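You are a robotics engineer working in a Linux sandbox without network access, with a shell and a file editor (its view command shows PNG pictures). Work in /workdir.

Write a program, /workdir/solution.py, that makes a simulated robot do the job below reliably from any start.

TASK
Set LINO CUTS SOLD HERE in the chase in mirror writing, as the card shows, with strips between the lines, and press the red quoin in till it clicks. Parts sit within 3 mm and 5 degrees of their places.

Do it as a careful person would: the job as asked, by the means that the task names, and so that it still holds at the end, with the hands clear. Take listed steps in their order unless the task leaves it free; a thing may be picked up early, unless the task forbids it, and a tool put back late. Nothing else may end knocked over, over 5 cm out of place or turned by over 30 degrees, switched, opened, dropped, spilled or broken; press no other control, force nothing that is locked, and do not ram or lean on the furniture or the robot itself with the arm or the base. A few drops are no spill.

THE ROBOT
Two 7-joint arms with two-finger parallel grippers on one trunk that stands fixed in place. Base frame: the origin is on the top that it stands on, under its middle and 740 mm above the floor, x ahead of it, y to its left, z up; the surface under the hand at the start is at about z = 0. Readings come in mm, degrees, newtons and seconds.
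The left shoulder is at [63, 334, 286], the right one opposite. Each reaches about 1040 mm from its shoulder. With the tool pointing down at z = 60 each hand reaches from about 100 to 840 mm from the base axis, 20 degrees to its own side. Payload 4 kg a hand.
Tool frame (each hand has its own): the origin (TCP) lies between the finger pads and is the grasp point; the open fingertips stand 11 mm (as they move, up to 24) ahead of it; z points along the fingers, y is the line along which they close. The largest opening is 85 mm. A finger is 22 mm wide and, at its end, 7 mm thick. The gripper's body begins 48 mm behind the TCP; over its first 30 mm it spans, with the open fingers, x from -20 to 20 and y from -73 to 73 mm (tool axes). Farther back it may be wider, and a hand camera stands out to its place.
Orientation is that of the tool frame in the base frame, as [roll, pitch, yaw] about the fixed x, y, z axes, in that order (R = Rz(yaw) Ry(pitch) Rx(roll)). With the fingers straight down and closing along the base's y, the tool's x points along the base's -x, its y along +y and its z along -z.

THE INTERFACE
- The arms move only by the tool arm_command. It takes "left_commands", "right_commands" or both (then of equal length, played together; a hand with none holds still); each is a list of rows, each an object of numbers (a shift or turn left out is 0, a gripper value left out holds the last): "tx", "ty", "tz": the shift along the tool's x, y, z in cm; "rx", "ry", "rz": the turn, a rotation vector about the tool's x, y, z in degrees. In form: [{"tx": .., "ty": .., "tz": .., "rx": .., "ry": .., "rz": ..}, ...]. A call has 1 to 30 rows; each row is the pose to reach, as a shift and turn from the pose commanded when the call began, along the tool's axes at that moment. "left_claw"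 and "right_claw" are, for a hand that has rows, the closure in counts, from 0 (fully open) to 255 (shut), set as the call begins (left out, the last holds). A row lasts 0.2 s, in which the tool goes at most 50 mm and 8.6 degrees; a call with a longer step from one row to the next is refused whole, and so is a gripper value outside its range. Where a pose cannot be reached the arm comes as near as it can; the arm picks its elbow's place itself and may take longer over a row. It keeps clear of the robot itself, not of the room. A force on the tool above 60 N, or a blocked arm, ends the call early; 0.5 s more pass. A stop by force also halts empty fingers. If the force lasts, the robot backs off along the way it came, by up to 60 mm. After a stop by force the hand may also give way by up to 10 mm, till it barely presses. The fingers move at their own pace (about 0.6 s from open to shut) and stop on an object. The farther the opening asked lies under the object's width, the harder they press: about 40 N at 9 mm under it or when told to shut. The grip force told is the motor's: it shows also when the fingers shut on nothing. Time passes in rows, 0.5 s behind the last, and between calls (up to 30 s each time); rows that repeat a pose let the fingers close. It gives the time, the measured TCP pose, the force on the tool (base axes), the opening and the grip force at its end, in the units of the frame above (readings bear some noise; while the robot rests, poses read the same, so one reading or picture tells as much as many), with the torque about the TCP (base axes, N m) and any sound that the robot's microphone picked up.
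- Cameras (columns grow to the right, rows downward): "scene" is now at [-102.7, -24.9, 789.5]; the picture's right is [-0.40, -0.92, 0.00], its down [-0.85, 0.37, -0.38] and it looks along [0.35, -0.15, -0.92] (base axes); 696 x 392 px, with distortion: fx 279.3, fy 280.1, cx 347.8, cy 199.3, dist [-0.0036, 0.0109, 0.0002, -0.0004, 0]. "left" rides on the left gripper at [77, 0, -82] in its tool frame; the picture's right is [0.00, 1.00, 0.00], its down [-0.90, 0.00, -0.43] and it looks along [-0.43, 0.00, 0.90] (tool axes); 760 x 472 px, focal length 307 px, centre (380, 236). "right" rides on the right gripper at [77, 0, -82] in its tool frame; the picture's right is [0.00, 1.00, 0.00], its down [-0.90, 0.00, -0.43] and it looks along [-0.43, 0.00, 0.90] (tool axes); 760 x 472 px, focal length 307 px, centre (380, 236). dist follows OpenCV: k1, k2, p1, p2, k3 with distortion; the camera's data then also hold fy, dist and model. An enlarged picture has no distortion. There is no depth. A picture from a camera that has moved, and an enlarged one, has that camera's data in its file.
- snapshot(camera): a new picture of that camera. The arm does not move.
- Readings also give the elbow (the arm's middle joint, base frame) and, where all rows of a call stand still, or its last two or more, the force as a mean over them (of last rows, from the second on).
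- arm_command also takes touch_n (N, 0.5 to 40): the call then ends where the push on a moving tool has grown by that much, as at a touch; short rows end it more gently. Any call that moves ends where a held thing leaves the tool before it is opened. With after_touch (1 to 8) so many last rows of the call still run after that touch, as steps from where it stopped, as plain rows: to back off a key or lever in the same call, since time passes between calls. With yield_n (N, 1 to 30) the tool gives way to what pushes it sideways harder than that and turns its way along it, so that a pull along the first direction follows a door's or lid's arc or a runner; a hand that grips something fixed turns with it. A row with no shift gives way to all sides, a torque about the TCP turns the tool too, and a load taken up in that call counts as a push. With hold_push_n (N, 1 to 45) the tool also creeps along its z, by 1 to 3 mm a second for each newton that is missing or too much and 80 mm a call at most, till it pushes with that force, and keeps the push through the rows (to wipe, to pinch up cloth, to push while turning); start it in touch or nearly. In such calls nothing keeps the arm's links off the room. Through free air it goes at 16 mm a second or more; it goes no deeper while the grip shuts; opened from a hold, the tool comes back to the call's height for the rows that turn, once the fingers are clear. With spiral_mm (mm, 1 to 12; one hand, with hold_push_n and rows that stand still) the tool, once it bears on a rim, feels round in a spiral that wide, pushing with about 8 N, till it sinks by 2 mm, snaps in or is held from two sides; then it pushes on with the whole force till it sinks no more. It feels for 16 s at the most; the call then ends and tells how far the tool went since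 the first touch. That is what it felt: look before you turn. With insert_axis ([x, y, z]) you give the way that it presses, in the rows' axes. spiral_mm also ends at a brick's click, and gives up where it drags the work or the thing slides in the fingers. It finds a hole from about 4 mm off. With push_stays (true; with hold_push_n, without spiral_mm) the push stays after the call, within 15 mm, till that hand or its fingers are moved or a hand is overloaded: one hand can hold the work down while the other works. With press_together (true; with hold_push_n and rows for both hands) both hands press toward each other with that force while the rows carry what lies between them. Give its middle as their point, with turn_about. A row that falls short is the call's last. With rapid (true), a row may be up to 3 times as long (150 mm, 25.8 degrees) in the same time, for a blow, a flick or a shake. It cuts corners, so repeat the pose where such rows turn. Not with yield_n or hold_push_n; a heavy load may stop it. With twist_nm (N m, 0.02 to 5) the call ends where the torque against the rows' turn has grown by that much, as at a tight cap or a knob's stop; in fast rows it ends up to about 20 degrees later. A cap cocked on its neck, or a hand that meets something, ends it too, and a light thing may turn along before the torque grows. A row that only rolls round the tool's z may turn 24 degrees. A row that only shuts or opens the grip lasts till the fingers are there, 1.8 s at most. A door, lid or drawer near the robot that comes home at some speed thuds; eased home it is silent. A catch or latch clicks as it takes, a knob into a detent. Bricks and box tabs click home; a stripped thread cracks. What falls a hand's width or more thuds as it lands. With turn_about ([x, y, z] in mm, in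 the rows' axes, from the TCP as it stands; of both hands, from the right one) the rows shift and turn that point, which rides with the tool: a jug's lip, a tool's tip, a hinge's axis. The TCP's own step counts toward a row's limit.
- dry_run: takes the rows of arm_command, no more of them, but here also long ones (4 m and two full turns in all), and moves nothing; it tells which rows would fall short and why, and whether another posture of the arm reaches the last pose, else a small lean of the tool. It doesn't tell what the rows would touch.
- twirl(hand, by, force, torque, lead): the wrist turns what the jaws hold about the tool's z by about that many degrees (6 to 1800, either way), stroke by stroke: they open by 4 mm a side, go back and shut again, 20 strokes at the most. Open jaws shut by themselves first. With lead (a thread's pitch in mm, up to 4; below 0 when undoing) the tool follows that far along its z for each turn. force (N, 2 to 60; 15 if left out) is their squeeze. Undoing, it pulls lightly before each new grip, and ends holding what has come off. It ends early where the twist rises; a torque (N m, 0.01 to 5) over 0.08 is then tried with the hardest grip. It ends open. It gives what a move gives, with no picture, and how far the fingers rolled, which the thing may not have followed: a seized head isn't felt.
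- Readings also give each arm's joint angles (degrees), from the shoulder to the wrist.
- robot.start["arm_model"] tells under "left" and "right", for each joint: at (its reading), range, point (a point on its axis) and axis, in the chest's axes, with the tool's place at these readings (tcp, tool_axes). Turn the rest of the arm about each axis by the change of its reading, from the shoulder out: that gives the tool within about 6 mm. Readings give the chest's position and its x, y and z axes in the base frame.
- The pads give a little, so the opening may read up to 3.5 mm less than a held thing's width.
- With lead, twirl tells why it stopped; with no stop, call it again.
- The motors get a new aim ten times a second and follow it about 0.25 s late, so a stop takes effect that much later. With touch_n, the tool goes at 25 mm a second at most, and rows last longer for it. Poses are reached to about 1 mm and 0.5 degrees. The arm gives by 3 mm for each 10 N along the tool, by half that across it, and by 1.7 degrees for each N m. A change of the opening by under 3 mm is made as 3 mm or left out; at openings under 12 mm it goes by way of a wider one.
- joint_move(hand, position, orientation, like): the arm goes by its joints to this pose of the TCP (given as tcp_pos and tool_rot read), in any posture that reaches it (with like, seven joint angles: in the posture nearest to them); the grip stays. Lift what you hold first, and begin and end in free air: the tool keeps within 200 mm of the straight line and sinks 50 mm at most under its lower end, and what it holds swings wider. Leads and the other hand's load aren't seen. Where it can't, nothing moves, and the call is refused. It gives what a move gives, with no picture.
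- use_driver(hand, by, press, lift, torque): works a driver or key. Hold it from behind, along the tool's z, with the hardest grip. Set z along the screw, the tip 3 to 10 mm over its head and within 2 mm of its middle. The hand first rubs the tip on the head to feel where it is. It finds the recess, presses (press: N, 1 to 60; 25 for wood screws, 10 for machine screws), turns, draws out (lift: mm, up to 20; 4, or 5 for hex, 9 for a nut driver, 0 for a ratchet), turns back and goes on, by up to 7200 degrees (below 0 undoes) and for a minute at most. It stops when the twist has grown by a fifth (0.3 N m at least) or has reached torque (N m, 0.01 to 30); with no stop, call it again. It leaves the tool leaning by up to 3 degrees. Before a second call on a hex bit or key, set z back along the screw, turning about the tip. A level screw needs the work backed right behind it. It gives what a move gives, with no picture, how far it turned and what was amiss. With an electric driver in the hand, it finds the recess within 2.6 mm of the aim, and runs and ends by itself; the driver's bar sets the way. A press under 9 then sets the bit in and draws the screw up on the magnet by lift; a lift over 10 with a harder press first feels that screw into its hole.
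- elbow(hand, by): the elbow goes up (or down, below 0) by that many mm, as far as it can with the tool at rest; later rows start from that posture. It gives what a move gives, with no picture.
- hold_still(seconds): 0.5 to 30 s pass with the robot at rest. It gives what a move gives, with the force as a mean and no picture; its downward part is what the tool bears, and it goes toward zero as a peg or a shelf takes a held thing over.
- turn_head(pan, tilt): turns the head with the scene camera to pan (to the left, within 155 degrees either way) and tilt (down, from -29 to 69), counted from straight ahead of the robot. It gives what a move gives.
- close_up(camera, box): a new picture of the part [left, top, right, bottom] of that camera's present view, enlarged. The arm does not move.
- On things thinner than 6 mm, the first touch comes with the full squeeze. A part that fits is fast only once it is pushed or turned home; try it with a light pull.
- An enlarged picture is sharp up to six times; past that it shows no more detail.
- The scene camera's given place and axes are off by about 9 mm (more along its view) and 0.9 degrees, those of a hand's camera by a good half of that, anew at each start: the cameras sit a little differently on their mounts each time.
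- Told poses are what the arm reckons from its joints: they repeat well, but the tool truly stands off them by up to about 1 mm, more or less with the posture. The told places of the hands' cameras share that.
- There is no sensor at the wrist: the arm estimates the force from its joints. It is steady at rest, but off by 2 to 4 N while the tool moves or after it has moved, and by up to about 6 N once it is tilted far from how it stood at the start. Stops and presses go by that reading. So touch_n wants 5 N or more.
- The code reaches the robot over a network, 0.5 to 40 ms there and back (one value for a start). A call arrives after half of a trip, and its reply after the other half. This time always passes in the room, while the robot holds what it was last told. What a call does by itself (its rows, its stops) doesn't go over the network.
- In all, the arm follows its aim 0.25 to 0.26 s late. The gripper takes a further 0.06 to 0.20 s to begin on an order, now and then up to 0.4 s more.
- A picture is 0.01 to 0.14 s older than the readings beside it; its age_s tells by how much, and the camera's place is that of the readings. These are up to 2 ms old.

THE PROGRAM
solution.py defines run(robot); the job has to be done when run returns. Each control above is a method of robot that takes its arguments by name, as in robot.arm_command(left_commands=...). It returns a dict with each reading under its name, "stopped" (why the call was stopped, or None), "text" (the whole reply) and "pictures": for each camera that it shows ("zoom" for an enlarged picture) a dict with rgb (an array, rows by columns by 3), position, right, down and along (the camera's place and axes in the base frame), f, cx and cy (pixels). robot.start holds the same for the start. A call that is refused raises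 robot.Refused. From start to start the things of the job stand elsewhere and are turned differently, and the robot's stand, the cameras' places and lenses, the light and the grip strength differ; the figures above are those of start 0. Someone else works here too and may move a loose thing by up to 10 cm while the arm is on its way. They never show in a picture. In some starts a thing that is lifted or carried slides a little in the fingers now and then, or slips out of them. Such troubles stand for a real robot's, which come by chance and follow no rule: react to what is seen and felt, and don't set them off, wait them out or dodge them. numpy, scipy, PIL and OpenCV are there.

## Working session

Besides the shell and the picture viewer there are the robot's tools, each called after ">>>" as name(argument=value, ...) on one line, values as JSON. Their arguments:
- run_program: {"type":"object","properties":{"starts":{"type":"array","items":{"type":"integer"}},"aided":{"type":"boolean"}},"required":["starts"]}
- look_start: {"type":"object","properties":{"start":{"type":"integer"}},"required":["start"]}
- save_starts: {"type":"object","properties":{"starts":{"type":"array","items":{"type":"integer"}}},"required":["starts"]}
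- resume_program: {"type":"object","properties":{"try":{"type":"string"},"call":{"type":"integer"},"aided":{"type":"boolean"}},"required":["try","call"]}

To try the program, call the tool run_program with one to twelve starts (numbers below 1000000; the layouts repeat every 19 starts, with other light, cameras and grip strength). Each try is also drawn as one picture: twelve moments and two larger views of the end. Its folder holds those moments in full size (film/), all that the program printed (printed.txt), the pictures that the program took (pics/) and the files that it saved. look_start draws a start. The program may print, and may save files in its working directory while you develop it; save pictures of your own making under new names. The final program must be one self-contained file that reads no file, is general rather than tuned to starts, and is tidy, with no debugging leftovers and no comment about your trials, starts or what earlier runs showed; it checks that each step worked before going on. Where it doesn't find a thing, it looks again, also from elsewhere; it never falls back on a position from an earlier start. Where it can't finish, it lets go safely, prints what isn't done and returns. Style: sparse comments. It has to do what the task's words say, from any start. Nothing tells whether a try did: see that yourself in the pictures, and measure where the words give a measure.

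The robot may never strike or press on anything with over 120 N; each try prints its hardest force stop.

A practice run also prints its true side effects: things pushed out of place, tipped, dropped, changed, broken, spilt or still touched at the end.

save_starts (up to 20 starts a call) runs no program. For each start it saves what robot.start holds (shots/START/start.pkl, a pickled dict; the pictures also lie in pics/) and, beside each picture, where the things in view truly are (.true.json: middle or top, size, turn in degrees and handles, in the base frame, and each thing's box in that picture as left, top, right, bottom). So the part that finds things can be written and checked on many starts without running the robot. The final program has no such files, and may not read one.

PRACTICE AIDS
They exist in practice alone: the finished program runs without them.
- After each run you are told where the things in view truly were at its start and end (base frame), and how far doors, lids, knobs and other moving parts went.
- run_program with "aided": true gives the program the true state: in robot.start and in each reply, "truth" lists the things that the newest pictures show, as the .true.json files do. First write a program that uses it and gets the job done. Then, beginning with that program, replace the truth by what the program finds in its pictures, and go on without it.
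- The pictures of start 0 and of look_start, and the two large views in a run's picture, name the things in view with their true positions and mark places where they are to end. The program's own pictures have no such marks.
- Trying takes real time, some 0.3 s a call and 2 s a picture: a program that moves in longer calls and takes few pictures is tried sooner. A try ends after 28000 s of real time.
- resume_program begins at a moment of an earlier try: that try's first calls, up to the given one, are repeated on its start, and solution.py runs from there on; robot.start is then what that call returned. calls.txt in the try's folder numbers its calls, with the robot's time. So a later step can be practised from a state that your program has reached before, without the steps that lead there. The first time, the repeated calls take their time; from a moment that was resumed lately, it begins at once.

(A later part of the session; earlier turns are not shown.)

```bash
cd /workdir && sed -n 1,300p dev/src/f_job.py
```

```text
# ---------------------------------------------------------------- the job

class Job:
    def __init__(self, robot):
        self.robot, self.room = robot, Room()
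        self.left, self.right = self.arms = [Arm(robot, side, self.room) for side in ("left", "right")]
        self.left.other, self.right.other = self.right, self.left
        self.scene, self.active = Camera(robot, "scene", self.room), self.left
        self.slots, self.unclear, self.vain, self.failed, self.restarts = layout(), [], [], [], 0

    # -- finding things

    def see_board(self, camera, view, name):
        pose, score = find_board(view, name)
        if name == "card" and 0.2 < score < 0.75:
            pose, score = find_board(camera.enlarge(apply(pose, (0, 60, 100)), view.grain(pose[:3, 3]) / 1.2), name)
        if score > dict(card=0.45, sheet=0.58)[name]:
            self.room.boards[name] = pose

    def map_room(self):
        room, view = self.room, self.scene.look()
        for name in BOARDS:
            self.see_board(self.scene, view, name)
        if room.boards:
            room.wall, room.outline = find_wall(view, room.boards), table_outline(view)
        return view

    def get_bearings(self):
        room = self.room
        for pan, tilt in ((0, 62), (-30, 55), (30, 55), (0, 45)):
            self.robot.turn_head(pan=pan, tilt=tilt)
            view = self.map_room()
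            room.chase = find_chase(view) if room.chase is None else room.chase
            if room.chase is not None and "sheet" in room.boards:
                break
        else:
            raise Trouble("the chase and the instruction sheet were not both found")
        for arm in self.arms:
            arm.get_clear()
            arm.at_rest = arm.bulk()
        for arm in self.arms:
            arm.park()
        self.map_room()
        self.calibrate_cameras()
        self.find_card()

    def calibrate_cameras(self):
        """Finds how the cameras truly sit, with the chase as the gauge; it must not move meanwhile."""
        room = self.room
        self.find_chase_again()
        before = find_chase(self.scene.enlarge(room.chase[:3, 3], 1.6), room.chase)
        for arm in self.arms:
            arm.calibrated = room.off_wall(SHOULDER[arm.side]) > 250 and self.calibrate_hand(arm)
        if not any(arm.calibrated for arm in self.arms):
            raise Trouble("neither hand's camera gets a steady view of the chase")
        self.clear_hands()
        view = self.scene.enlarge(room.chase[:3, 3], 1.6)
        after = find_chase(view, room.chase)
        if after is not None:
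            if before is not None and apart(before, after) > 6:
                raise Trouble("the chase was moved while it was measured")
            self.scene.fix = calibrate([view], [after], room.chase)[0]
            self.map_room()

    def find_card(self):
        sheet = self.room.boards["sheet"]
        for arm, x in product(self.arms[::-1], (330, 220)):
            if "card" not in self.room.boards:
                self.use(arm)
                if arm.face(apply(sheet, (x, -20, 60)), 420, yaw_of(sheet) + 90):
                    self.see_board(arm.camera, arm.camera.look(), "card")

    def calibrate_hand(self, arm):
        """Corrects a hand's camera from views of the empty chase from all sides; whether they agree."""
        self.use(arm)
        offset = self.room.chase[:3, 3] - SHOULDER[arm.side]
        outward, views, seen = np.degrees(np.arctan2(offset[1], offset[0])), [], []
        for turn, distance in ((50, 260), (120, 190), (180, 310), (240, 190), (310, 240)):
            if arm.face(self.room.chase[:3, 3], distance, outward + turn):
                view = arm.camera.look()
                chase = find_chase(view, self.room.chase)
                if chase is not None:
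                    views.append(view), seen.append(chase)
                    self.room.chase = chase
        if len(views) < 3:
            return False
        fix, chase, misfit = calibrate(views, seen)
        if misfit < 0.6:
            arm.camera.fix, self.room.chase = fix, chase
        return misfit < 0.6

    def find_chase_again(self):
        self.clear_hands()
        chase = find_chase(self.scene.look(), None, self.room.filled_to())
        self.room.chase = self.room.chase if chase is None else chase

    def plausible(self, point):
        """Whether a point is on the table, within an arm's length, and not one that was surveyed in vain."""
        return (cv2.pointPolygonTest(self.room.outline, (float(point[0]), float(point[1])), True) > 8
                and any(np.linalg.norm(point - shoulder) < 1090 for shoulder in SHOULDER.values())
                and all(np.linalg.norm(point - other) > 30 for other in self.vain))

    def accounted(self, name, point):
        """Whether a spot of colour belongs to a known part; a strip's fringe may pass for wood."""
        return any(part.distance(point) < (11 if colour_of(part.kind) == name else 5 if part.stands_on_table() else -99)
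                   for part in self.room.loose)

    def refresh(self, view):
        """Finds anew the known parts that a view shows from near by; those that it found."""
        room = self.room
        room.loose = [part for part in room.loose if view.from_above(part.middle(), 2, 2.5)["table"].mean() < 0.6]
        near = [part for part in room.loose if view.grain(part.middle()) < 1.1 and view.shows(part.middle())[0]]
        return [part for part in near if part.sure and find_again(view, part)]

    def identify_stray(self, view, name, point):
        """The missing part that lies at a spot, tipped over or on the chase; or None."""
        room, kinds = self.room, tuple(kind for kind in self.missing() if colour_of(kind) == name)
        if not 0 < len(kinds) < 3:
            return None
        quoin = Part("quoin", room.chase @ self.slots[-1].pose)
        if name == "quoin" and quoin.distance(point) < 11:
            return quoin if len(self.remaining()) == 1 and sits_at(view, name, quoin.pose) else None
        part = identify(view, kinds, point, BED) if on_chase(room.chase, point) else None
        if part:
            return Part(part.kind, part.pose, room.lies_level(part))
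        _, share, pose, kind = lyings([view], kinds, point, room.floors(point))[0]
        return Part(kind, pose, sure=False) if share > 0.4 else None

    def survey(self, part):
        """Makes sure how a tipped or stray part lies, with views from above and from three sides."""
        point, views = part.middle(), []
        arm = self.face(point, 190)
        if arm:
            views, yaw = [arm.camera.look()], state_of(arm.aim)[3]
            views += [arm.camera.look() for turn in (0, 120, 240) if arm.face(point, 190, yaw + turn, 33)]
        self.room.loose.remove(part)
        kinds = [kind for kind in self.missing() if colour_of(kind) == colour_of(part.kind)]
        found = views and kinds and locate(views, kinds, point)
        if found:
            self.room.loose.append(found)
        else:
            self.vain.append(point)

    def look_around(self, camera):
        """Brings the list of loose parts up to date with all that a camera shows."""
        room, view = self.room, camera.look()
        self.refresh(view)
        closes, doubtful = [], []
        for name, point in spots(view, (room.outline.min(0), room.outline.max(0)), room.chase):
            wanted = self.plausible(point) and (name != "quoin" or name in self.missing())
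            if not wanted or view.grain(point) > (2 if camera.arm else 5.5) or self.accounted(name, point):
                continue
            ring = point + (35 if name == "wood" else 70) * np.array([(1, 0, 0), (-1, 0, 0), (0, 1, 0), (0, -1, 0)])
            close = next((close for close in closes if close.shows(ring).all()), None)
            if close is None:
                close = camera.enlarge(point, view.grain(point) / 0.7)
                closes.append(close)
            part = None if on_chase(room.chase, point) else identify(close, kinds_of(name), point)
            if part and not on_chase(room.chase, part.outline(), -2).any():
                room.loose = [other for other in room.loose if apart(other.pose, part.pose) > 14] + [part]
            doubtful.append((name, point, close))
        self.unclear = []
        for name, point, close in doubtful:
            if not self.accounted(name, point):
                part = self.identify_stray(close, name, point)
                room.loose += [part] if part else []
                self.unclear += [] if part else [point]

    def balance(self):
        """For each kind, how many more parts are needed than are known."""
        counts = Counter(slot.kind for slot in self.remaining())
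        counts.subtract(part.kind for part in self.room.loose)
        return counts

    def missing(self):
        return list(+self.balance())

    def surplus(self):
        """The loose parts of which there seem to be too many, so that one may have been misread."""
        return [part for part in self.room.loose if self.balance()[part.kind] < 0]

    def face(self, point, distance):
        """The arm that has brought its camera over a point, or None."""
        for arm in sorted(self.arms, key=lambda arm: abs(np.linalg.norm(point - SHOULDER[arm.side]) - 500)
                          + 400 * (not arm.calibrated) + 80 * (arm is not self.active)):
            self.use(arm)
            if arm.face(point, distance):
                return arm
        return None

    def hiding_places(self):
        """Places on the table that the scene camera does not see, those near the chase first."""
        bare, points = table_map(self.scene.look())
        hidden = points[::8, ::8][cv2.blur(bare.astype(np.float32), (9, 9))[::8, ::8] < 0.3]
        hidden = [point for point in hidden if self.plausible(point) and self.room.off_wall(point) > 150]
        return sorted(hidden, key=lambda point: np.linalg.norm(point - self.room.chase[:3, 3]))

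    def search(self):
        """Looks for the missing parts, first with the scene camera and then with the hands."""
        self.clear_hands()
        self.look_around(self.scene)
        places, visited = self.unclear + self.hiding_places() if self.missing() else [], []
        while self.missing():
            left = [point for point in [part.middle() for part in self.surplus()] + places
                    if all(np.linalg.norm(point - other) > 110 for other in visited)]
            if not left:
                return self.start_over(f"no {self.missing()[0]} was found")
            visited.append(left[0])
            arm = self.face(left[0], 260)
            if arm:
                doubted = [part for part in self.surplus() if part.distance(left[0]) < 110]
                self.room.loose = [part for part in self.room.loose if part not in doubted]
                self.look_around(arm.camera)

    def start_over(self, reason):
        """Forgets all that is known of the loose parts, unless that has not helped before."""
        self.restarts += 1
        if self.restarts > 2:
            raise Lost(reason)
        self.room.loose, self.vain, self.room.doubt = [], [], DOUBT

    # -- handling parts

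    def use(self, arm):
        arm.other.park()
        self.active = arm

    def clear_hands(self):
        self.active.park()
        self.active.other.park()

    def slot_plans(self, part, slot):
        """(cost, arm, grip, flip) for each way to hold a part in its slot, leaning only if the slot needs it."""
        for lean in (0, 6, 12, 18):
            flips, grips = zip(*setting_grips(part, lean))
            goals, plans = [self.room.chase @ frame(slot.x, slot.y - slot.setback, BED, flip) for flip in flips], []
            for arm in (arm for arm in self.arms if arm.calibrated):
                costs = strain(arm, grips, goals, self.room.chase, 6) + 12 * (arm is not self.active)
                plans += [(cost + grip.cost + self.penalty(arm, grip, goal), arm, grip, flip)
                          for cost, grip, flip, goal in zip(costs, grips, flips, goals) if np.isfinite(cost)]
            if plans:
                return plans
        raise Lost(f"no hand reaches the place of the {slot.kind}")

    def setting_plans(self, part, slot):
        """Those of the slot's plans with which the part can be taken from where it lies."""
        plans, ready = [], part.sure and self.room.lies_level(part)
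        for arm, group in groupby(self.slot_plans(part, slot) if ready else [], lambda plan: plan[1]):
            costs, _, grips, flips = zip(*group)
            costs += strain(arm, grips, [part.pose] * len(grips), part)
            plans += [(cost + self.penalty(arm, grip, part.pose), arm, grip, flip)
                      for cost, grip, flip in zip(costs, grips, flips) if np.isfinite(cost)]
        return plans

    def fetching_plans(self, part, turns):
        """(cost, arm, grip, stance) for each way to take a part and lay it down so that it needs so many more turns."""
        keen, plans = self.room.doubt < DOUBT, []
        grips = turning_grips(part, keen) if part.turns_needed() else fetching_grips(part)
        for arm in self.arms:
            for cost, grip in zip(strain(arm, grips, [part.pose] * len(grips), part), grips):
                if np.isfinite(cost):
                    cost += grip.cost + self.penalty(arm, grip, part.pose) + 150 * (not arm.calibrated)
                    plans += [(cost + slant(lying.pose @ grip.pose @ DOWN) / 2, arm, grip, lying.pose)
                              for lying in landings(grip) if lying.turns_needed() == turns]
        return plans

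    def penalty(self, arm, grip, pose):
        """Ways to hold a part at a pose that are like those that have failed there are tried last."""
        tool = pose @ grip.pose
        return sum(60 for side, failed in self.failed if side == arm.side and apart(failed, tool) < 15
                   and np.linalg.norm(untwist(relative(failed, tool))[3:]) < 15)

    def free_places(self, kind):
        """Bare places on the table with room for such a part, those near the chase first."""
        bare, points = table_map(self.scene.look())
        room, needed = cv2.distanceTransform(bare, cv2.DIST_L2, 5)[::5, ::5] * 5, 50 if kind in WIDTH else 75
        places = [point for point in points[::5, ::5][room > needed]
                  if all(part.distance(point) > needed for part in self.room.loose)]
        return sorted(places, key=lambda point: np.linalg.norm(point - self.room.chase[:3, 3]))[:200:2]

    def prospects(self, part):
        """How hard it is to take the next step with a part that lies so."""
        slot = next((slot for slot in self.remaining() if slot.kind == part.kind), None)
        if part.turns_needed():
            plans = self.fetching_plans(part, part.turns_needed() - 1)
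        else:
            plans = self.setting_plans(part, slot) if slot else [[0]]
        return min((plan[0] for plan in plans), default=np.inf)

    def resting_places(self, arm, grip, lying, places):
        """(cost, pose) for some poses on the table to which this grip can bring its part."""
        poses = [frame(*place, yaw) @ lying for place in places for yaw in range(0, 360, 30)]
        costs = strain(arm, [grip] * len(poses), poses, grip.part) + np.arange(len(poses)) // 12
        found = []
        for index in [index for index in np.argsort(costs) if np.isfinite(costs[index])][:120:2]:
            onward = min(self.prospects(settled(grip.part.kind, poses[index])), NO_WAY)
            found.append((costs[index] + onward, poses[index]))
            if sum(cost < NO_WAY for cost, _ in found) > 7:
```

```bash
cd /workdir && sed -n 300,600p dev/src/f_job.py
```

```text
            if sum(cost < NO_WAY for cost, _ in found) > 7:
                break
        return found

    def fetch(self, parts):
        """Stands one of the parts up, or shifts it to where an arm can go on with it; whether there is a way."""
        self.clear_hands()
        places = self.free_places(parts[0].kind)
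        for turns in range(3):
            plans = [plan for part in parts for plan in self.fetching_plans(part, turns)]
            for _, arm, grip, lying in sorted(plans, key=lambda plan: plan[0])[:12]:
                found = [(cost, pose) for cost, pose in self.resting_places(arm, grip, lying, places) if cost < NO_WAY]
                if found:
                    if self.approach(arm, grip):
                        self.pick(arm, grip)
                        self.put_down(arm, found)
                    return True
        return False

    def bring_near(self, parts):
        """Fetches one of the parts; if all are hemmed in, goes nearer to the boards or shifts a neighbour."""
        room = self.room
        for part in parts:
            if not part.sure:
                return self.survey(part)
        if self.fetch(parts):
            return
        neighbours = [other for other in room.loose if other.sure and other not in parts
                      and any(apart(other.pose, part.pose) < 90 for part in parts)]
        if any(self.fetch([other]) for other in neighbours):
            return
        room.doubt -= 4.5
        if room.doubt < -5:
            self.start_over(f"no hand can get at the {parts[0].kind}")

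    def approach(self, arm, grip):
        """Brings the open hand over a part and looks; whether the grip can be made as planned."""
        part, planned = grip.part, grip.part.pose
        self.use(arm)
        self.failed.append((arm.side, planned @ grip.pose))
        arm.travel(grip.tools(planned)[-1], grip.opening)
        view = arm.camera.look()
        found = part in self.refresh(view)
        hidden = part in self.room.loose and part.stands_on_table() and not view.unscreened(part.outline()).all()
        if not found and not hidden:
            self.room.loose = [other for other in self.room.loose if other is not part]
            self.look_around(arm.camera)
            return False
        self.failed.pop()
        shift, turn = np.linalg.norm(untwist(relative(planned, part.pose)).reshape(2, 3), axis=1)
        if shift > 20 or turn > 10:
            return False
        return min(gap.min() for gap in arm.room_at(grip.tools(part.pose), hand_shape(grip.opening), part)) > -1

    def pick(self, arm, grip):
        part = grip.part
        low, _, high = grip.tools(part.pose)
        self.failed.append((arm.side, low))
        self.room.loose.remove(part)
        arm.follow(arm.line([frame(z=-HOVER / 3) @ high], 12))
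        stopped = arm.follow(arm.line([low], 4.5), touch_n=8)
        if stopped:
            raise Trouble(f"the fingers met something on their way down to the {part.kind}")
        arm.grip(max(grip.width - 12, 0))
        if not -5 < arm.gap - grip.width < 8:
            arm.let_go(grip.opening - arm.gap)
            raise Trouble(f"the fingers did not close squarely on the {part.kind}")
        arm.held, arm.seen = Part(part.kind, relative(arm.tool, part.pose)), None
        self.failed.pop()

    def put_down(self, arm, places):
        held = arm.held
        arm.rise(HOVER)
        goals = [frame(z=HOVER) @ pose @ np.linalg.inv(held.pose) for _, pose in places]
        if not places or not arm.travel_to_best(goals, [cost for cost, _ in places]):
            raise Trouble(f"there is no way to put the {held.kind} down")
        low = frame(z=-HOVER) @ arm.aim
        arm.follow(arm.line([frame(z=12) @ low], 10))
        arm.follow(arm.line([low], 2), touch_n=6)
        reached = min((pose for _, pose in places), key=lambda pose: abs(pose - low @ held.pose).sum())
        self.room.loose.append(settled(held.kind, reached))
        arm.let_go(12)
        if abs(arm.aim[2, 1]) > 0.5:
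            # One finger is under the part and would lift it again.
            arm.follow(arm.line([arm.aim @ frame(z=-14)], 3))
        arm.rise()

    def see_chase(self, view, slot):
        """Finds the chase anew, most truly at the slot."""
        edges = chase_edges(self.room.filled_to())
        rough, _ = view.fit(edges, self.room.chase, (6, 3))
        chase, share = view.fit(edges, rough, (2, 1.2), (5, 5, 0.3, 0.3, 0.3, 3))
        ends, _, _, visible = view.edge_points(edges[edges[:, 3] != 0], chase, 1.2)
        if share < 0.42 or len(ends) < 0.6 * visible.sum():
            raise Trouble("the chase is not where it was")
        self.room.chase = frame(*apply(chase, (slot.x, slot.y, RIM))[:2], 0, yaw_of(chase)) @ frame(-slot.x, -slot.y)
        return self.room.chase

    def place(self, arm, slot, flip):
        def tool(pose):
            return self.room.chase @ pose @ frame(yaw=flip) @ np.linalg.inv(arm.held.pose)

        arm.see_held()
        arm.rise(HOVER)
        arm.travel(tool(frame(slot.x - 3, slot.y - slot.setback - 3, HOVER)))
        self.failed.append((arm.side, arm.aim))
        self.see_chase(arm.camera.look(), slot)
        arm.see_held()
        first, *tools = [tool(pose) for pose in slot.way_in()]
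        arm.follow(arm.line([first], 8))
        for force in (12, 18, 24):
            stopped = arm.follow(arm.line(tools, 2.5), touch_n=force)
            now, goal = (apply(pose, arm.held.pose[:3, 3]) for pose in (arm.tool, tools[-1]))
            if now[2] < BED + 2.3 or slot.kind != "strip" and (not stopped or now[2] < BED + 5):
                self.failed.pop()
                arm.let_go(8)
                return arm.rise(HOVER)
            if now[2] > RIM - 1.2:
                break
            # It has entered but rubs, and the hand has given way; or a strip's free end has caught on the rim.
            shift = now - goal + 2 * (slot.kind == "strip") * self.room.chase[:3, 0]
            tools = [frame(*shift) @ tools[-1], frame(*shift[:2]) @ tools[-1]]
        raise Trouble(f"the {slot.kind} met something on its way in")

    def push_strip(self, arm, slot, setback):
        """Slides the strip up to the line with the thin ends of the shut fingers, and draws them well back."""
        def tips(back, z=BED + 7):
            return arm.tips_at(apply(self.room.chase, (0, slot.y - 15 - back, z)))

        arm.follow(arm.line([tips(setback + 7, 34)], 6), 0)
        stopped = arm.follow(arm.line([tips(setback + 7), tips(6)], 4), touch_n=10)
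        if not stopped:
            arm.follow(arm.line([tips(-2)], 1), touch_n=8)
        away = frame(*-9 * self.room.chase[:3, 1]) @ arm.aim
        arm.follow(arm.line([away], 4) + [away] + arm.line([frame(z=HOVER) @ away], 10, away), touch_n=25)

    def press_quoin(self, arm, slot):
        """Presses on the quoin's knob with the shut fingers, harder each time, until it clicks and stays in."""
        top = arm.tips_at(apply(self.room.chase @ slot.pose, (0, 0, KNOB[2])))
        for _ in range(3):
            arm.follow(arm.line([frame(z=16) @ top], 6) + [frame(z=16) @ top] * 3, 0)
            arm.follow(arm.line([top], 1.5), touch_n=6)
            for force in (18, 27, 36, 45, 45):
                arm.follow([arm.aim] * 12, hold_push_n=force, insert_axis=(-arm.aim[2, :3]).tolist())
                if self.room.locked:
                    break
            # The arm has given under the push, which is eased off slowly.
            arm.follow(arm.line([frame(z=force / 2 + 3) @ arm.aim], force / 30))
            arm.rise()
            if self.room.locked:
                return
        raise Trouble("the quoin does not click in")

    def misplaced(self, arm, slots):
        """The slots whose part is not seen in place, neither from here nor from two other sides."""
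        for turn in (None, 60, -120):
            middle = apply(self.room.chase, np.mean([slot.pose[:3, 3] for slot in slots], axis=0))
            if turn is None or arm.face(middle, 210, state_of(arm.aim)[3] + turn):
                view = arm.camera.look()
                slots = [slot for slot in slots if not sits_at(view, slot.kind, self.see_chase(view, slot) @ slot.pose)]
            if not slots:
                break
        return slots

    def finish(self, arm, slot, setback):
        """Pushes a strip or the quoin home, and checks that the part sits in its place."""
        if slot.kind == "quoin":
            self.press_quoin(arm, slot)
        for _ in range(3 if slot.kind == "strip" else 1):
            over = arm.aim
            if slot.kind == "strip":
                self.push_strip(arm, slot, setback)
            if not self.misplaced(arm, [slot]):
                return self.room.done.append(slot)
            arm.travel(frame(z=15) @ over)
        raise Trouble(f"the {slot.kind} does not sit in its place")

    def lies_ready(self, part, slot):
        """Whether a part lies in its place, or in the chase so that it only has to be pushed home."""
        place = relative(self.room.chase @ slot.pose, part.pose)
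        (x, y, z), turn = place[:3, 3], abs(yaw_of(place))
        turn = min(turn, 180 - turn) if slot.kind in SYMMETRIC else turn
        leeway, most_turn = (2.5, 4.5) if slot.kind in WIDTH else (4.5, 11)
        behind = slot.y + INNER[1] - 32 if slot.kind == "strip" else leeway
        return (part.kind == slot.kind and max(turn, slant(place)) < most_turn
                and abs(x) < leeway and -behind < y < leeway and z < leeway + 1.5)

    def finish_in_place(self, part, slot):
        room = self.room
        _, arm, grip, flip = min(self.slot_plans(part, slot), key=lambda plan: plan[0])
        setback = max(slot.y - relative(room.chase, part.pose)[1, 3], 0)
        self.use(arm)
        arm.travel(room.chase @ frame(slot.x, slot.y - setback, HOVER, flip) @ grip.pose)
        self.see_chase(arm.camera.look(), slot)
        room.loose.remove(part)
        self.finish(arm, slot, setback)

    def advance(self, slot):
        """Sets the slot's part, or else takes a step toward it."""
        if self.missing():
            return self.search()
        parts = self.room.strays()[:1] or [part for part in self.room.loose if part.kind == slot.kind]
        plans = [plan for part in parts if part.kind == slot.kind for plan in self.setting_plans(part, slot)]
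        if self.lies_ready(parts[0], slot) and not (plans and slot.kind in WIDTH):
            return self.finish_in_place(parts[0], slot)
        if not plans:
            return self.bring_near(parts)
        _, arm, grip, flip = min(plans, key=lambda plan: plan[0])
        if self.approach(arm, grip):
            self.pick(arm, grip)
            self.place(arm, slot, flip)
            self.finish(arm, slot, slot.setback)

    def empty_hand(self):
        arm = self.active
        if arm.held:
            arm.rise(HOVER)
            now = Part(arm.held.kind, arm.tool @ arm.held.pose)
            grip = Grip(now, frame(), arm.width, 7, 0)
            grip.pose, places = np.linalg.inv(arm.held.pose), self.free_places(now.kind)
            options = [self.resting_places(arm, grip, lying.pose, places) for lying in landings(grip)]
            self.put_down(arm, sum(options, []))
        arm.rise()

    def take_stock(self):
        """After a mishap: empties the hand, and finds the chase, what is set in it and the loose parts anew."""
        room = self.room
        self.empty_hand()
        self.find_chase_again()
        self.look_around(self.scene)
        arm = self.face(room.chase[:3, 3], 240)
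        if arm and arm.calibrated:
            latest = [slot for slot in room.done if slot.y < room.filled_to() + 20]
            wrong = self.misplaced(arm, latest) if latest else []
            room.done = [slot for slot in room.done if slot not in wrong]
            room.loose = [part for part in room.loose if part not in room.strays()]
            self.look_around(arm.camera)

    def inspect(self):
        """Looks the locked forme over and takes the hands away."""
        room = self.room
        arm = self.face(room.chase[:3, 3], 240) or self.active
        wrong = self.misplaced(arm, [slot for slot in self.slots if slot.kind != "strip"])
        self.clear_hands()
        if not room.locked:
            room.done.remove(self.slots[-1])
            raise Trouble("the quoin has come loose")
        if wrong:
            room.done = [slot for slot in room.done if slot not in wrong]
            raise Lost("not every part is in its place")

    def remaining(self):
        return [slot for slot in self.slots if slot not in self.room.done]

    def work(self):
        tries, ready, shaken = Counter(), False, False
        while True:
            slot = next(iter(self.remaining()), None)
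            tries[slot] += 1 if ready else 6
            if tries[slot] > 30:
                raise Lost("too many tries have failed")
            try:
                if not ready:
                    self.get_bearings()
                    tries.clear()
                elif shaken:
                    self.take_stock()
                elif slot:
                    self.room.doubt = DOUBT if tries[slot] == 1 else self.room.doubt
                    self.advance(slot)
                else:
                    return self.inspect()
                ready, shaken = True, False
            except (Trouble, self.robot.Refused) as trouble:
                print(f"Trying again: {trouble}.")
                shaken = True

    def give_up(self):
        for step in (self.empty_hand, self.active.lay_down, self.clear_hands):
            with suppress(Trouble, Lost, self.robot.Refused):
                if self.room.wall is not None and self.room.chase is not None:
                    step()


def run(robot):
    job = Job(robot)
    try:
        job.work()
        print("Done: the lines are set and the quoin has clicked in.")
    except Lost as reason:
        job.give_up()
        print(f"Not done: {reason}. Not in place: {', '.join(slot.kind for slot in job.remaining()) or 'nothing'}.")
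```

```bash
cd /workdir && ls runs/040_start247 runs/040_start247/pics | head -30; cat dev/lib.py; cat dev/debug.py; sed -n 1,60p runs/040_start247/log.txt | cut -c1-200; df -h /workdir | tail -1
```

```text
runs/040_start247:
calls.txt
film
film.png
log.txt
pics
poses.pkl
printed.txt
solution.py

runs/040_start247/pics:
000_left.json
000_left.png
000_right.json
000_right.png
000_scene.json
000_scene.png
002_scene.json
002_scene.png
017_scene.json
017_scene.png
018_scene.json
018_scene.png
019_zoom.json
019_zoom.png
026_left.json
026_left.png
028_left.json
028_left.png
031_left.json
import glob,pickle,json,time,sys
for _f in sorted(glob.glob('/workdir/dev/src/*.py')): exec(compile(open(_f).read(),_f,'exec'))
View.__init__.__defaults__=(Room(),)
def room_of(B):
    r=Room(); r.boards=B; return r
np.set_printoptions(suppress=True,precision=2,linewidth=200)
def truth(s):
    th={}
    for c in ['scene','left','right']:
        for x in json.load(open(f'/workdir/shots/{s}/pics/000_{c}.true.json'))['things']: th[(x['name'],tuple(x['centre']))]=x
    return [(x['name'].split()[1].upper() if 'letter' in x['name'] else x['name'].split()[1],frame(*x['centre'][:2],0,x['yaw'])) for x in th.values()]
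def start(s): return pickle.load(open(f'/workdir/shots/{s}/start.pkl','rb'))
def draw(im,view,pts,col=(0,0,255),s=1):
    for u,v in (view.project(pts)+.5)*s-.5: cv2.circle(im,(int(round(u*16)),int(round(v*16))),12,col,-1,cv2.LINE_AA,4)
def montage(ims,cols,name='a.png'):
    H=max(i.shape[0] for i in ims);W=max(i.shape[1] for i in ims)
    ims=[np.pad(i,((0,H-i.shape[0]),(0,W-i.shape[1]),(0,0))) for i in ims]
    while len(ims)%cols: ims.append(ims[0]*0)
    cv2.imwrite('/workdir/pics/'+name,np.vstack([np.hstack(ims[k:k+cols]) for k in range(0,len(ims),cols)]))
def loadpic(path):
    p=json.load(open(path.replace('.png','.json'))); p['rgb']=cv2.imread(path)[:,:,::-1].copy(); return p
def picmap(run):
    calls=[int(l.split()[0]) for l in open(f'/workdir/runs/{run}/calls.txt') if l.split()[-1] in('snapshot','close_up')]
    files=sorted([f for f in glob.glob(f'/workdir/runs/{run}/pics/*.png') if not f.split('/')[-1].startswith('000')],key=lambda f:int(f.split('/')[-1].split('_')[0]))
    return dict(zip(calls,files))
import time, pickle, traceback
np.set_printoptions(suppress=True, precision=2, linewidth=200)
_LOG = open('log.txt', 'w'); _N = [0]; _T0 = time.time(); _POSES = {}
def log(*a): print(f'[{_N[0]} {time.time()-_T0:.0f}s]', *a, file=_LOG, flush=True)
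class _Robot:
    def __init__(s, r): s.r = r; s.start = r.start; s.Refused = r.Refused; s.truth = r.start.get('truth')
    def __getattr__(s, name):
        def call(**kw):
            _N[0] += 1
            reply = getattr(s.r, name)(**kw)
            if reply.get('truth'): s.truth = reply['truth']
            if name in ('snapshot', 'close_up'): _POSES[_N[0]] = (name, kw, {k: v for k, v in reply.items() if k not in ('pictures', 'text')})
            extra = {k: v for k, v in reply.items() if not k.startswith(('left', 'right', 'chest', 'head', 'stopped in')) and k not in ('text', 'pictures', 'clock', 'truth') and v}
            if name in ('elbow', 'joint_move'): log('   ', name, np.round(reply[kw['hand']+'_joint angles']).astype(int), reply[kw['hand']+'_tcp_pos'], extra or '')
            if name == 'arm_command':
                h = 'left' if 'left_commands' in kw else 'right'
                log('   ', h[0], len(kw[h+'_commands']), {k: v for k, v in kw.items() if 'commands' not in k} or '', reply[h+'_tcp_pos'], reply[h+'_tool_rot'], 'F', reply[h+'_contact_force'], 'gap', reply[h+'_finger_gap'], 'q', np.round(reply[h+'_joint angles']).astype(int), extra or '')
            return reply
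        return call
def _trace(cls, name, show=lambda *a, **k: '', after=lambda r, *a, **k: ''):
    f = getattr(cls, name)
    def g(*a, **k):
        log(name, show(*a, **k))
        r = f(*a, **k)
        t = after(r, *a, **k)
        if t: log(name, '->', t)
        return r
    setattr(cls, name, g)
def _p(pose): return np.r_[pose[:3, 3], yaw_of(pose)].round(1)
def _parts(job): return ' '.join(f'{p.kind}({p.pose[0,3]:.0f},{p.pose[1,3]:.0f},{yaw_of(p.pose):.0f}{'' if p.stands_on_table() else ',z%.0f,s%.0f' % (p.pose[2,3], slant(p.pose))})' for p in job.room.loose)
_trace(Job, 'calibrate_hand', lambda j, a: a.side, lambda r, j, a: f'{a.camera.fix} {_p(j.room.chase)} {r}')
_trace(Job, 'get_bearings', after=lambda r, j: f'scene {j.scene.fix} boards { {k: _p(v) for k, v in j.room.boards.items()} } wall {_p(j.room.wall)}')
_trace(Job, 'look_around', lambda j, c: c.name, lambda r, j, c: f'{len(j.room.loose)} {_parts(j)} unclear {[p[:2].round().tolist() for p in j.unclear]}')
_trace(Job, 'search', lambda j: j.missing())
_trace(Job, 'find_card')
_trace(Job, 'survey', lambda j, p: f'{p.kind} {p.middle()} slant {slant(p.pose):.0f}', lambda r, j, p: f'{j.room.loose[-1].kind} {j.room.loose[-1].middle()} slant {slant(j.room.loose[-1].pose):.0f} z {j.room.loose[-1].pose[:3,2]}' if j.room.loose else 'none')
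_trace(Job, 'fetch', lambda j, p: p[0].kind)
_trace(Job, 'approach', lambda j, a, g: f'{a.side} {g.part.kind} {_p(g.part.pose)} tool {state_of(g.part.pose @ g.pose).round()} open {g.opening}', lambda r, j, a, g: f'{r} {_p(g.part.pose)} slant {slant(g.part.pose):.1f}')
_trace(Job, 'put_down', after=lambda r, j, a, p: f'{_p(j.room.loose[-1].pose)} slant {slant(j.room.loose[-1].pose):.0f}')
_trace(Job, 'take_stock', after=lambda r, j: f'done {len(j.room.done)}')
_trace(Job, 'identify_stray', lambda j, v, n, p: f'{n} {p}', lambda r, *a: r and f'{r.kind} {_p(r.pose)} slant {slant(r.pose):.1f}')
_trace(Job, 'place', lambda j, a, s, *r: s.kind)
_trace(Job, 'empty_hand')
_fit = View.fit; _SH = []; _FITS = []; _sits = sits_at
def sits_at(view, kind, place):
    _FITS.clear(); r = _sits(view, kind, place); p, s = max(_FITS, key=lambda f: f[1], default=(place, 0)); log('  SET', kind, untwist(relative(place, p))[[0, 1, 5]], round(s, 2), '' if r else 'NO'); return r
def _logged_fit(self, edges, pose, reaches, freedom=LEVEL):
    r = _fit(self, edges, pose, reaches, freedom); _SH.append(float(r[1]))
    who = traceback.extract_stack(limit=2)[0].name
    if who == 'sits_at' or traceback.extract_stack(limit=3)[0].name == 'sits_at': _FITS.append(r)
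    if who in ('see_chase',) and reaches[0] <= 2 and r[1] < 0.68: log('  fit', who, reaches, untwist(relative(pose, r[0])), round(r[1], 2))
    return r
View.fit = _logged_fit
_held = Arm.see_held
def _seen(self):
    before = self.held.pose.copy(); first = self.seen is None
    try: _held(self)
    finally: log('  HELD', 'first' if first else 'later', self.held.kind, untwist(relative(before, self.held.pose)), [round(x, 2) for x in _SH[-(1 if first else 8):]])
Arm.see_held = _seen
_print = print
def print(*a, **k):
    if 'file' not in k: log('PRINT', *a)
    _print(*a, **k)
_run = run
def run(robot):
    try: _run(_Robot(robot))
    finally: pickle.dump(_POSES, open('poses.pkl', 'wb'))
    _print(f'calls {_N[0]}, {time.time()-_T0:.0f} s')
[0 0s] get_bearings 
[3 12s]     r 4  [353.3, -415.2, 334.6] [179.9, 0.1, 179.9] F [0.4, 1.1, 1.1] gap 85.1 q [ 98 -43  63 103  38  98 143] 
[4 14s]     l 17  [300.7, 229.5, 302.5] [179.9, 0.2, -58.9] F [-1.9, -1.3, 0.7] gap 85.1 q [ 24  -5   1 112   0  73  36] 
[5 16s]     l 16  [228.3, 484.4, 342.7] [179.8, 0.2, 58.5] F [-1.3, -1.2, -1.7] gap 85.1 q [-11 -13  24 110   5  82 -25] 
[6 18s]     l 16  [164.0, 716.7, 379.9] [-180.0, 0.0, 165.0] F [-1.7, -1.6, 0.0] gap 85.1 q [-38  14  49  81 -11  90 -78] 
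[7 20s]     elbow [ 79 -19  75 103  19  82 173] [353.6, -414.9, 334.3] 
[8 22s]     r 17  [287.4, -520.0, 350.7] [-179.8, -0.1, 58.7] F [1.8, 0.8, 1.1] gap 85.1 q [ 35 -10  66 102   9  82  88] 
[9 23s]     r 16  [221.9, -623.5, 365.8] [-179.8, 0.0, -58.5] F [0.7, -0.6, 0.8] gap 85.1 q [ 9  5 78 94 -5 85 11] 
[10 25s]     r 16  [163.2, -716.3, 380.1] [179.9, -0.2, -165.0] F [0.2, 0.9, 0.2] gap 85.1 q [-21  32  94  81 -32 100 -54] 
[11 26s]     elbow [-46  13  39  81  -8  89 -81] [163.2, -716.1, 380.3] 
[14 41s] calibrate_hand left
[15 43s]     l 19 {'left_claw': 1} [395.7, 470.6, 302.0] [-175.7, 3.2, 35.9] F [-0.8, -0.3, -0.1] gap 85.1 q [ -8  12  15  95   0  78 -13] 
[16 45s]     l 18 {'left_claw': 1} [406.6, 204.8, 229.7] [170.8, 4.6, -83.0] F [-2.3, 1.4, 0.3] gap 85.1 q [  7  22 -18  97   6  73  57] 
[17 47s]     l 18 {'left_claw': 1} [263.9, -85.7, 159.9] [179.9, -14.9, 162.5] F [-0.8, -0.1, -0.6] gap 85.1 q [ 32  46 -47  83  21  73 118] 
[18 48s]     elbow [ 50  38 -12  84  -3  70 138] [263.8, -85.6, 160.1] 
[20 51s]     l 14 {'left_claw': 1} [258.1, -42.4, 90.0] [-180.0, -15.0, -127.6] F [-0.3, -0.8, 0.5] gap 85.1 q [ 50  31  -1 114 -26  34  98] 
[22 53s]     l 12 {'left_claw': 1} [217.2, -41.1, 210.2] [179.9, -14.8, -67.7] F [-0.3, -1.1, -1.0] gap 85.1 q [ 89  10  26 118  -9  38  10] 
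[24 55s]     l 12 {'left_claw': 1} [212.1, -71.1, 98.3] [179.9, 0.1, -7.4] F [-1.2, -0.6, 0.8] gap 85.1 q [ 93  35  35 108 -27  46 -36] 
[25 56s]     elbow [ 74  32   8 107  -6  42 -56] [212.2, -71.5, 98.6] 
[27 59s]     l 12 {'left_claw': 1} [227.9, -77.7, 146.2] [179.8, 0.1, 62.4] F [-1.3, -0.3, -1.6] gap 85.1 q [  87   30   28  102  -17   52 -114] 
[28 61s] calibrate_hand -> [ 0.13  0.27 -2.31  0.25  0.08 -0.03] [230.  -75.6   0.  -94.6] True
[28 61s] calibrate_hand right
[29 63s]     l 17  [469.9, 368.8, 267.8] [179.9, -0.1, 69.0] F [-2.4, -1.0, -0.5] gap 85.1 q [ 28  19  45  96 -14  71 -48] 
[30 64s]     elbow [ 17  17  30  96  -9  70 -54] [469.8, 368.6, 267.5] 
[31 66s]     l 16  [164.1, 716.6, 380.1] [180.0, -0.1, 74.9] F [-1.2, -1.5, -0.9] gap 85.1 q [-35  15  55  81 -12  90  14] 
[32 68s]     r 14 {'right_claw': 1} [423.8, -374.2, 270.6] [-174.6, -5.1, -119.7] F [0.1, -0.1, 0.4] gap 85.1 q [   0    9    1  105    8   65 -121] 
[33 70s]     r 14 {'right_claw': 1} [219.0, -38.9, 159.2] [179.9, -15.1, -73.7] F [1.3, 0.6, -0.1] gap 85.1 q [  49   26  -27  110   22   63 -162] 
[35 72s]     r 14 {'right_claw': 1} [211.8, -72.7, 98.3] [179.7, 0.1, -3.8] F [0.5, 0.3, 0.3] gap 85.1 q [  25   28  -46  129   34   36 -100] 
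[36 73s]     elbow [ 39  23 -26 130  19  32 -83] [211.8, -72.6, 98.2] 
[38 75s]     r 11 {'right_claw': 1} [239.8, -58.7, 212.4] [179.9, -0.1, 56.5] F [0.1, 0.2, 0.3] gap 85.1 q [ 16  15 -49 114  13  56 -15] 
[39 76s]     elbow [ 30  12 -31 115   7  55  -8] [239.4, -58.4, 211.9] 
[41 78s]     r 12 {'right_claw': 1} [247.8, -113.8, 89.7] [-179.9, -15.0, 116.1] F [-0.4, -1.0, 1.3] gap 85.1 q [ -1  28 -44 136  12  20  66] 
[42 79s]     elbow [ 16  22 -21 137 -20  21 100] [248.8, -113.7, 89.8] 
[44 82s]     r 14 {'right_claw': 1} [270.9, -72.4, 140.0] [-179.8, -15.0, -173.7] F [1.1, -0.9, 1.0] gap 85.1 q [ 21  29 -30 111   5  56 134] 
[45 82s]     elbow [ 28  27 -19 111  -1  55 141] [270.8, -72.6, 140.0] 
[46 84s] calibrate_hand -> [ 1.26 -4.45  1.21 -0.68 -0.29  0.54] [230.2 -74.7   0.  -95.6] True
[47 86s]     r 17  [234.8, -290.2, 221.1] [-171.3, 4.6, 67.9] F [0.9, 0.4, -0.2] gap 85.1 q [ 16  -4   5 128  -1  65  57] 
[48 88s]     r 17  [197.3, -513.1, 304.2] [176.0, 2.4, -54.1] F [0.2, 1.0, 0.0] gap 85.1 q [-16 -10  27 115   8  77 -14] 
[49 90s]     r 17  [164.7, -716.2, 379.5] [179.8, 0.2, -164.8] F [0.7, 0.3, 0.9] gap 85.1 q [-39  14  48  81 -11  90 -78] 
[51 93s] find_card 
[51 93s] get_bearings -> scene [ 0.39  1.89  3.46  0.42  0.03 -0.28] boards {'card': array([ 486., -441.,    0.,  -91.]), 'sheet': array([496. , -24. ,   0. , -81.5])} wall [754.5 -13.2   0.  -91. ]
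[51 93s] search ['L', 'I', 'N', 'O', 'strip', 'C', 'U', 'T', 'S', 'D', 'H', 'E', 'R', 'quoin']
[51 93s] look_around scene
[61 106s] look_around -> 20 L(239,-435,100) D(311,-371,-177) L(173,-344,-64) O(486,-321,7) O(288,-315,79) T(351,-314,-9) E(247,-197,126) I(136,-195,10) E(425,54,-51) S(181,77,44) C(190,133,-141) N(128
[61 106s] fetch L
[62 121s] approach left L [ 173.1 -344.4    0.   -63.7] tool [ 177. -342.   33. -154.   -4.    9.] open 48
[63 125s]     l 14 {'left_claw': 112} [448.4, 393.1, 275.5] [-179.8, -0.1, 69.4] F [-2.6, -0.4, -0.7] gap 48.3 q [ 16  14  32  98  -8  70 -51] 
[64 127s]     l 14 {'left_claw': 112} [329.2, 8.1, 169.5] [-178.4, 4.6, 47.5] F [-1.6, -0.6, 0.4] gap 48.3 q [ 56  25  13 103 -12  55 -84] 
[65 128s]     l 13 {'left_claw': 112} [176.9, -341.9, 75.7] [-179.9, 10.1, 26.4] F [-0.5, -1.1, 0.2] gap 48.3 q [ 77  62   4  47 -14  70 -97] 
[66 129s] approach -> True [ 175.  -346.7    0.   -62.7] slant 0.0
[67 130s]     l 3  [178.1, -344.9, 61.0] [-180.0, 10.1, 27.3] F [-2.4, -2.0, 0.8] gap 48.3 q [ 77  63   4  47 -15  68 -97] 
[68 131s]     l 8 {'touch_n': 8} [178.5, -344.7, 33.2] [-179.9, 10.1, 27.3] F [-0.9, -2.1, 1.5] gap 48.3 q [ 77  65   4  48 -15  66 -96] 
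[69 132s]     l 3 {'left_claw': 218} [178.6, -344.7, 33.3] [-179.9, 10.1, 27.3] F [-0.9, -2.2, 1.8] gap 24.0 q [ 77  65   4  48 -15  66 -96] 
[69 132s] put_down 
[70 133s]     l 5  [178.4, -345.3, 75.5] [-180.0, 10.1, 27.3] F [-2.9, -0.6, -1.9] gap 24.0 q [ 77  62   4  46 -15  70 -97] 
[71 137s]     l 16  [425.1, -46.0, 76.2] [179.9, 9.9, 90.0] F [-2.0, -2.5, 0.3] gap 24.0 q [  51   40   16   97  -28   41 -109] 
[72 138s]     l 4  [424.5, -45.8, 45.9] [179.9, 9.9, 90.0] F [-1.0, -1.0, 0.6] gap 24.0 q [  50   43   14   98  -30   37 -107] 
[73 139s]     l 8 {'touch_n': 6} [424.8, -46.5, 33.8] [-180.0, 9.9, 90.0] F [-1.0, 0.3, 0.5] gap 24.0 q [  50   45   13   98  -30   35 -106] 
[74 140s]     l 3 {'left_claw': 148} [424.7, -46.4, 33.8] [180.0, 10.2, 89.9] F [-1.5, -0.4, 0.5] gap 35.8 q [  50   44   13   98  -30   35 -106] 
[75 141s]     l 5  [424.4, -46.0, 80.4] [179.9, 10.2, 89.9] F [-2.9, 0.6, -1.2] gap 35.8 q [  51   40   16   97  -28   41 -109] 
/dev/vda        252G  3.5G   78G   5% /
```

>>> save_starts(starts=[247,229,230,231,232,233,236,239,242,245,246,266])

```text
shots/247: start.pkl, pics/000_scene.true.json, pics/000_right.true.json, pics/000_left.true.json
shots/229: start.pkl, pics/000_scene.true.json, pics/000_right.true.json, pics/000_left.true.json
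shots/230: start.pkl, pics/000_scene.true.json, pics/000_right.true.json, pics/000_left.true.json
shots/231: start.pkl, pics/000_scene.true.json, pics/000_right.true.json, pics/000_left.true.json
shots/232: start.pkl, pics/000_scene.true.json, pics/000_right.true.json, pics/000_left.true.json
shots/233: start.pkl, pics/000_scene.true.json, pics/000_right.true.json, pics/000_left.true.json
shots/236: start.pkl, pics/000_scene.true.json, pics/000_right.true.json, pics/000_left.true.json
shots/239: start.pkl, pics/000_scene.true.json, pics/000_right.true.json, pics/000_left.true.json
shots/242: start.pkl, pics/000_scene.true.json, pics/000_right.true.json, pics/000_left.true.json
shots/245: start.pkl, pics/000_scene.true.json, pics/000_right.true.json, pics/000_left.true.json
shots/246: start.pkl, pics/000_scene.true.json, pics/000_right.true.json, pics/000_left.true.json
shots/266: start.pkl, pics/000_scene.true.json, pics/000_right.true.json, pics/000_left.true.json
```

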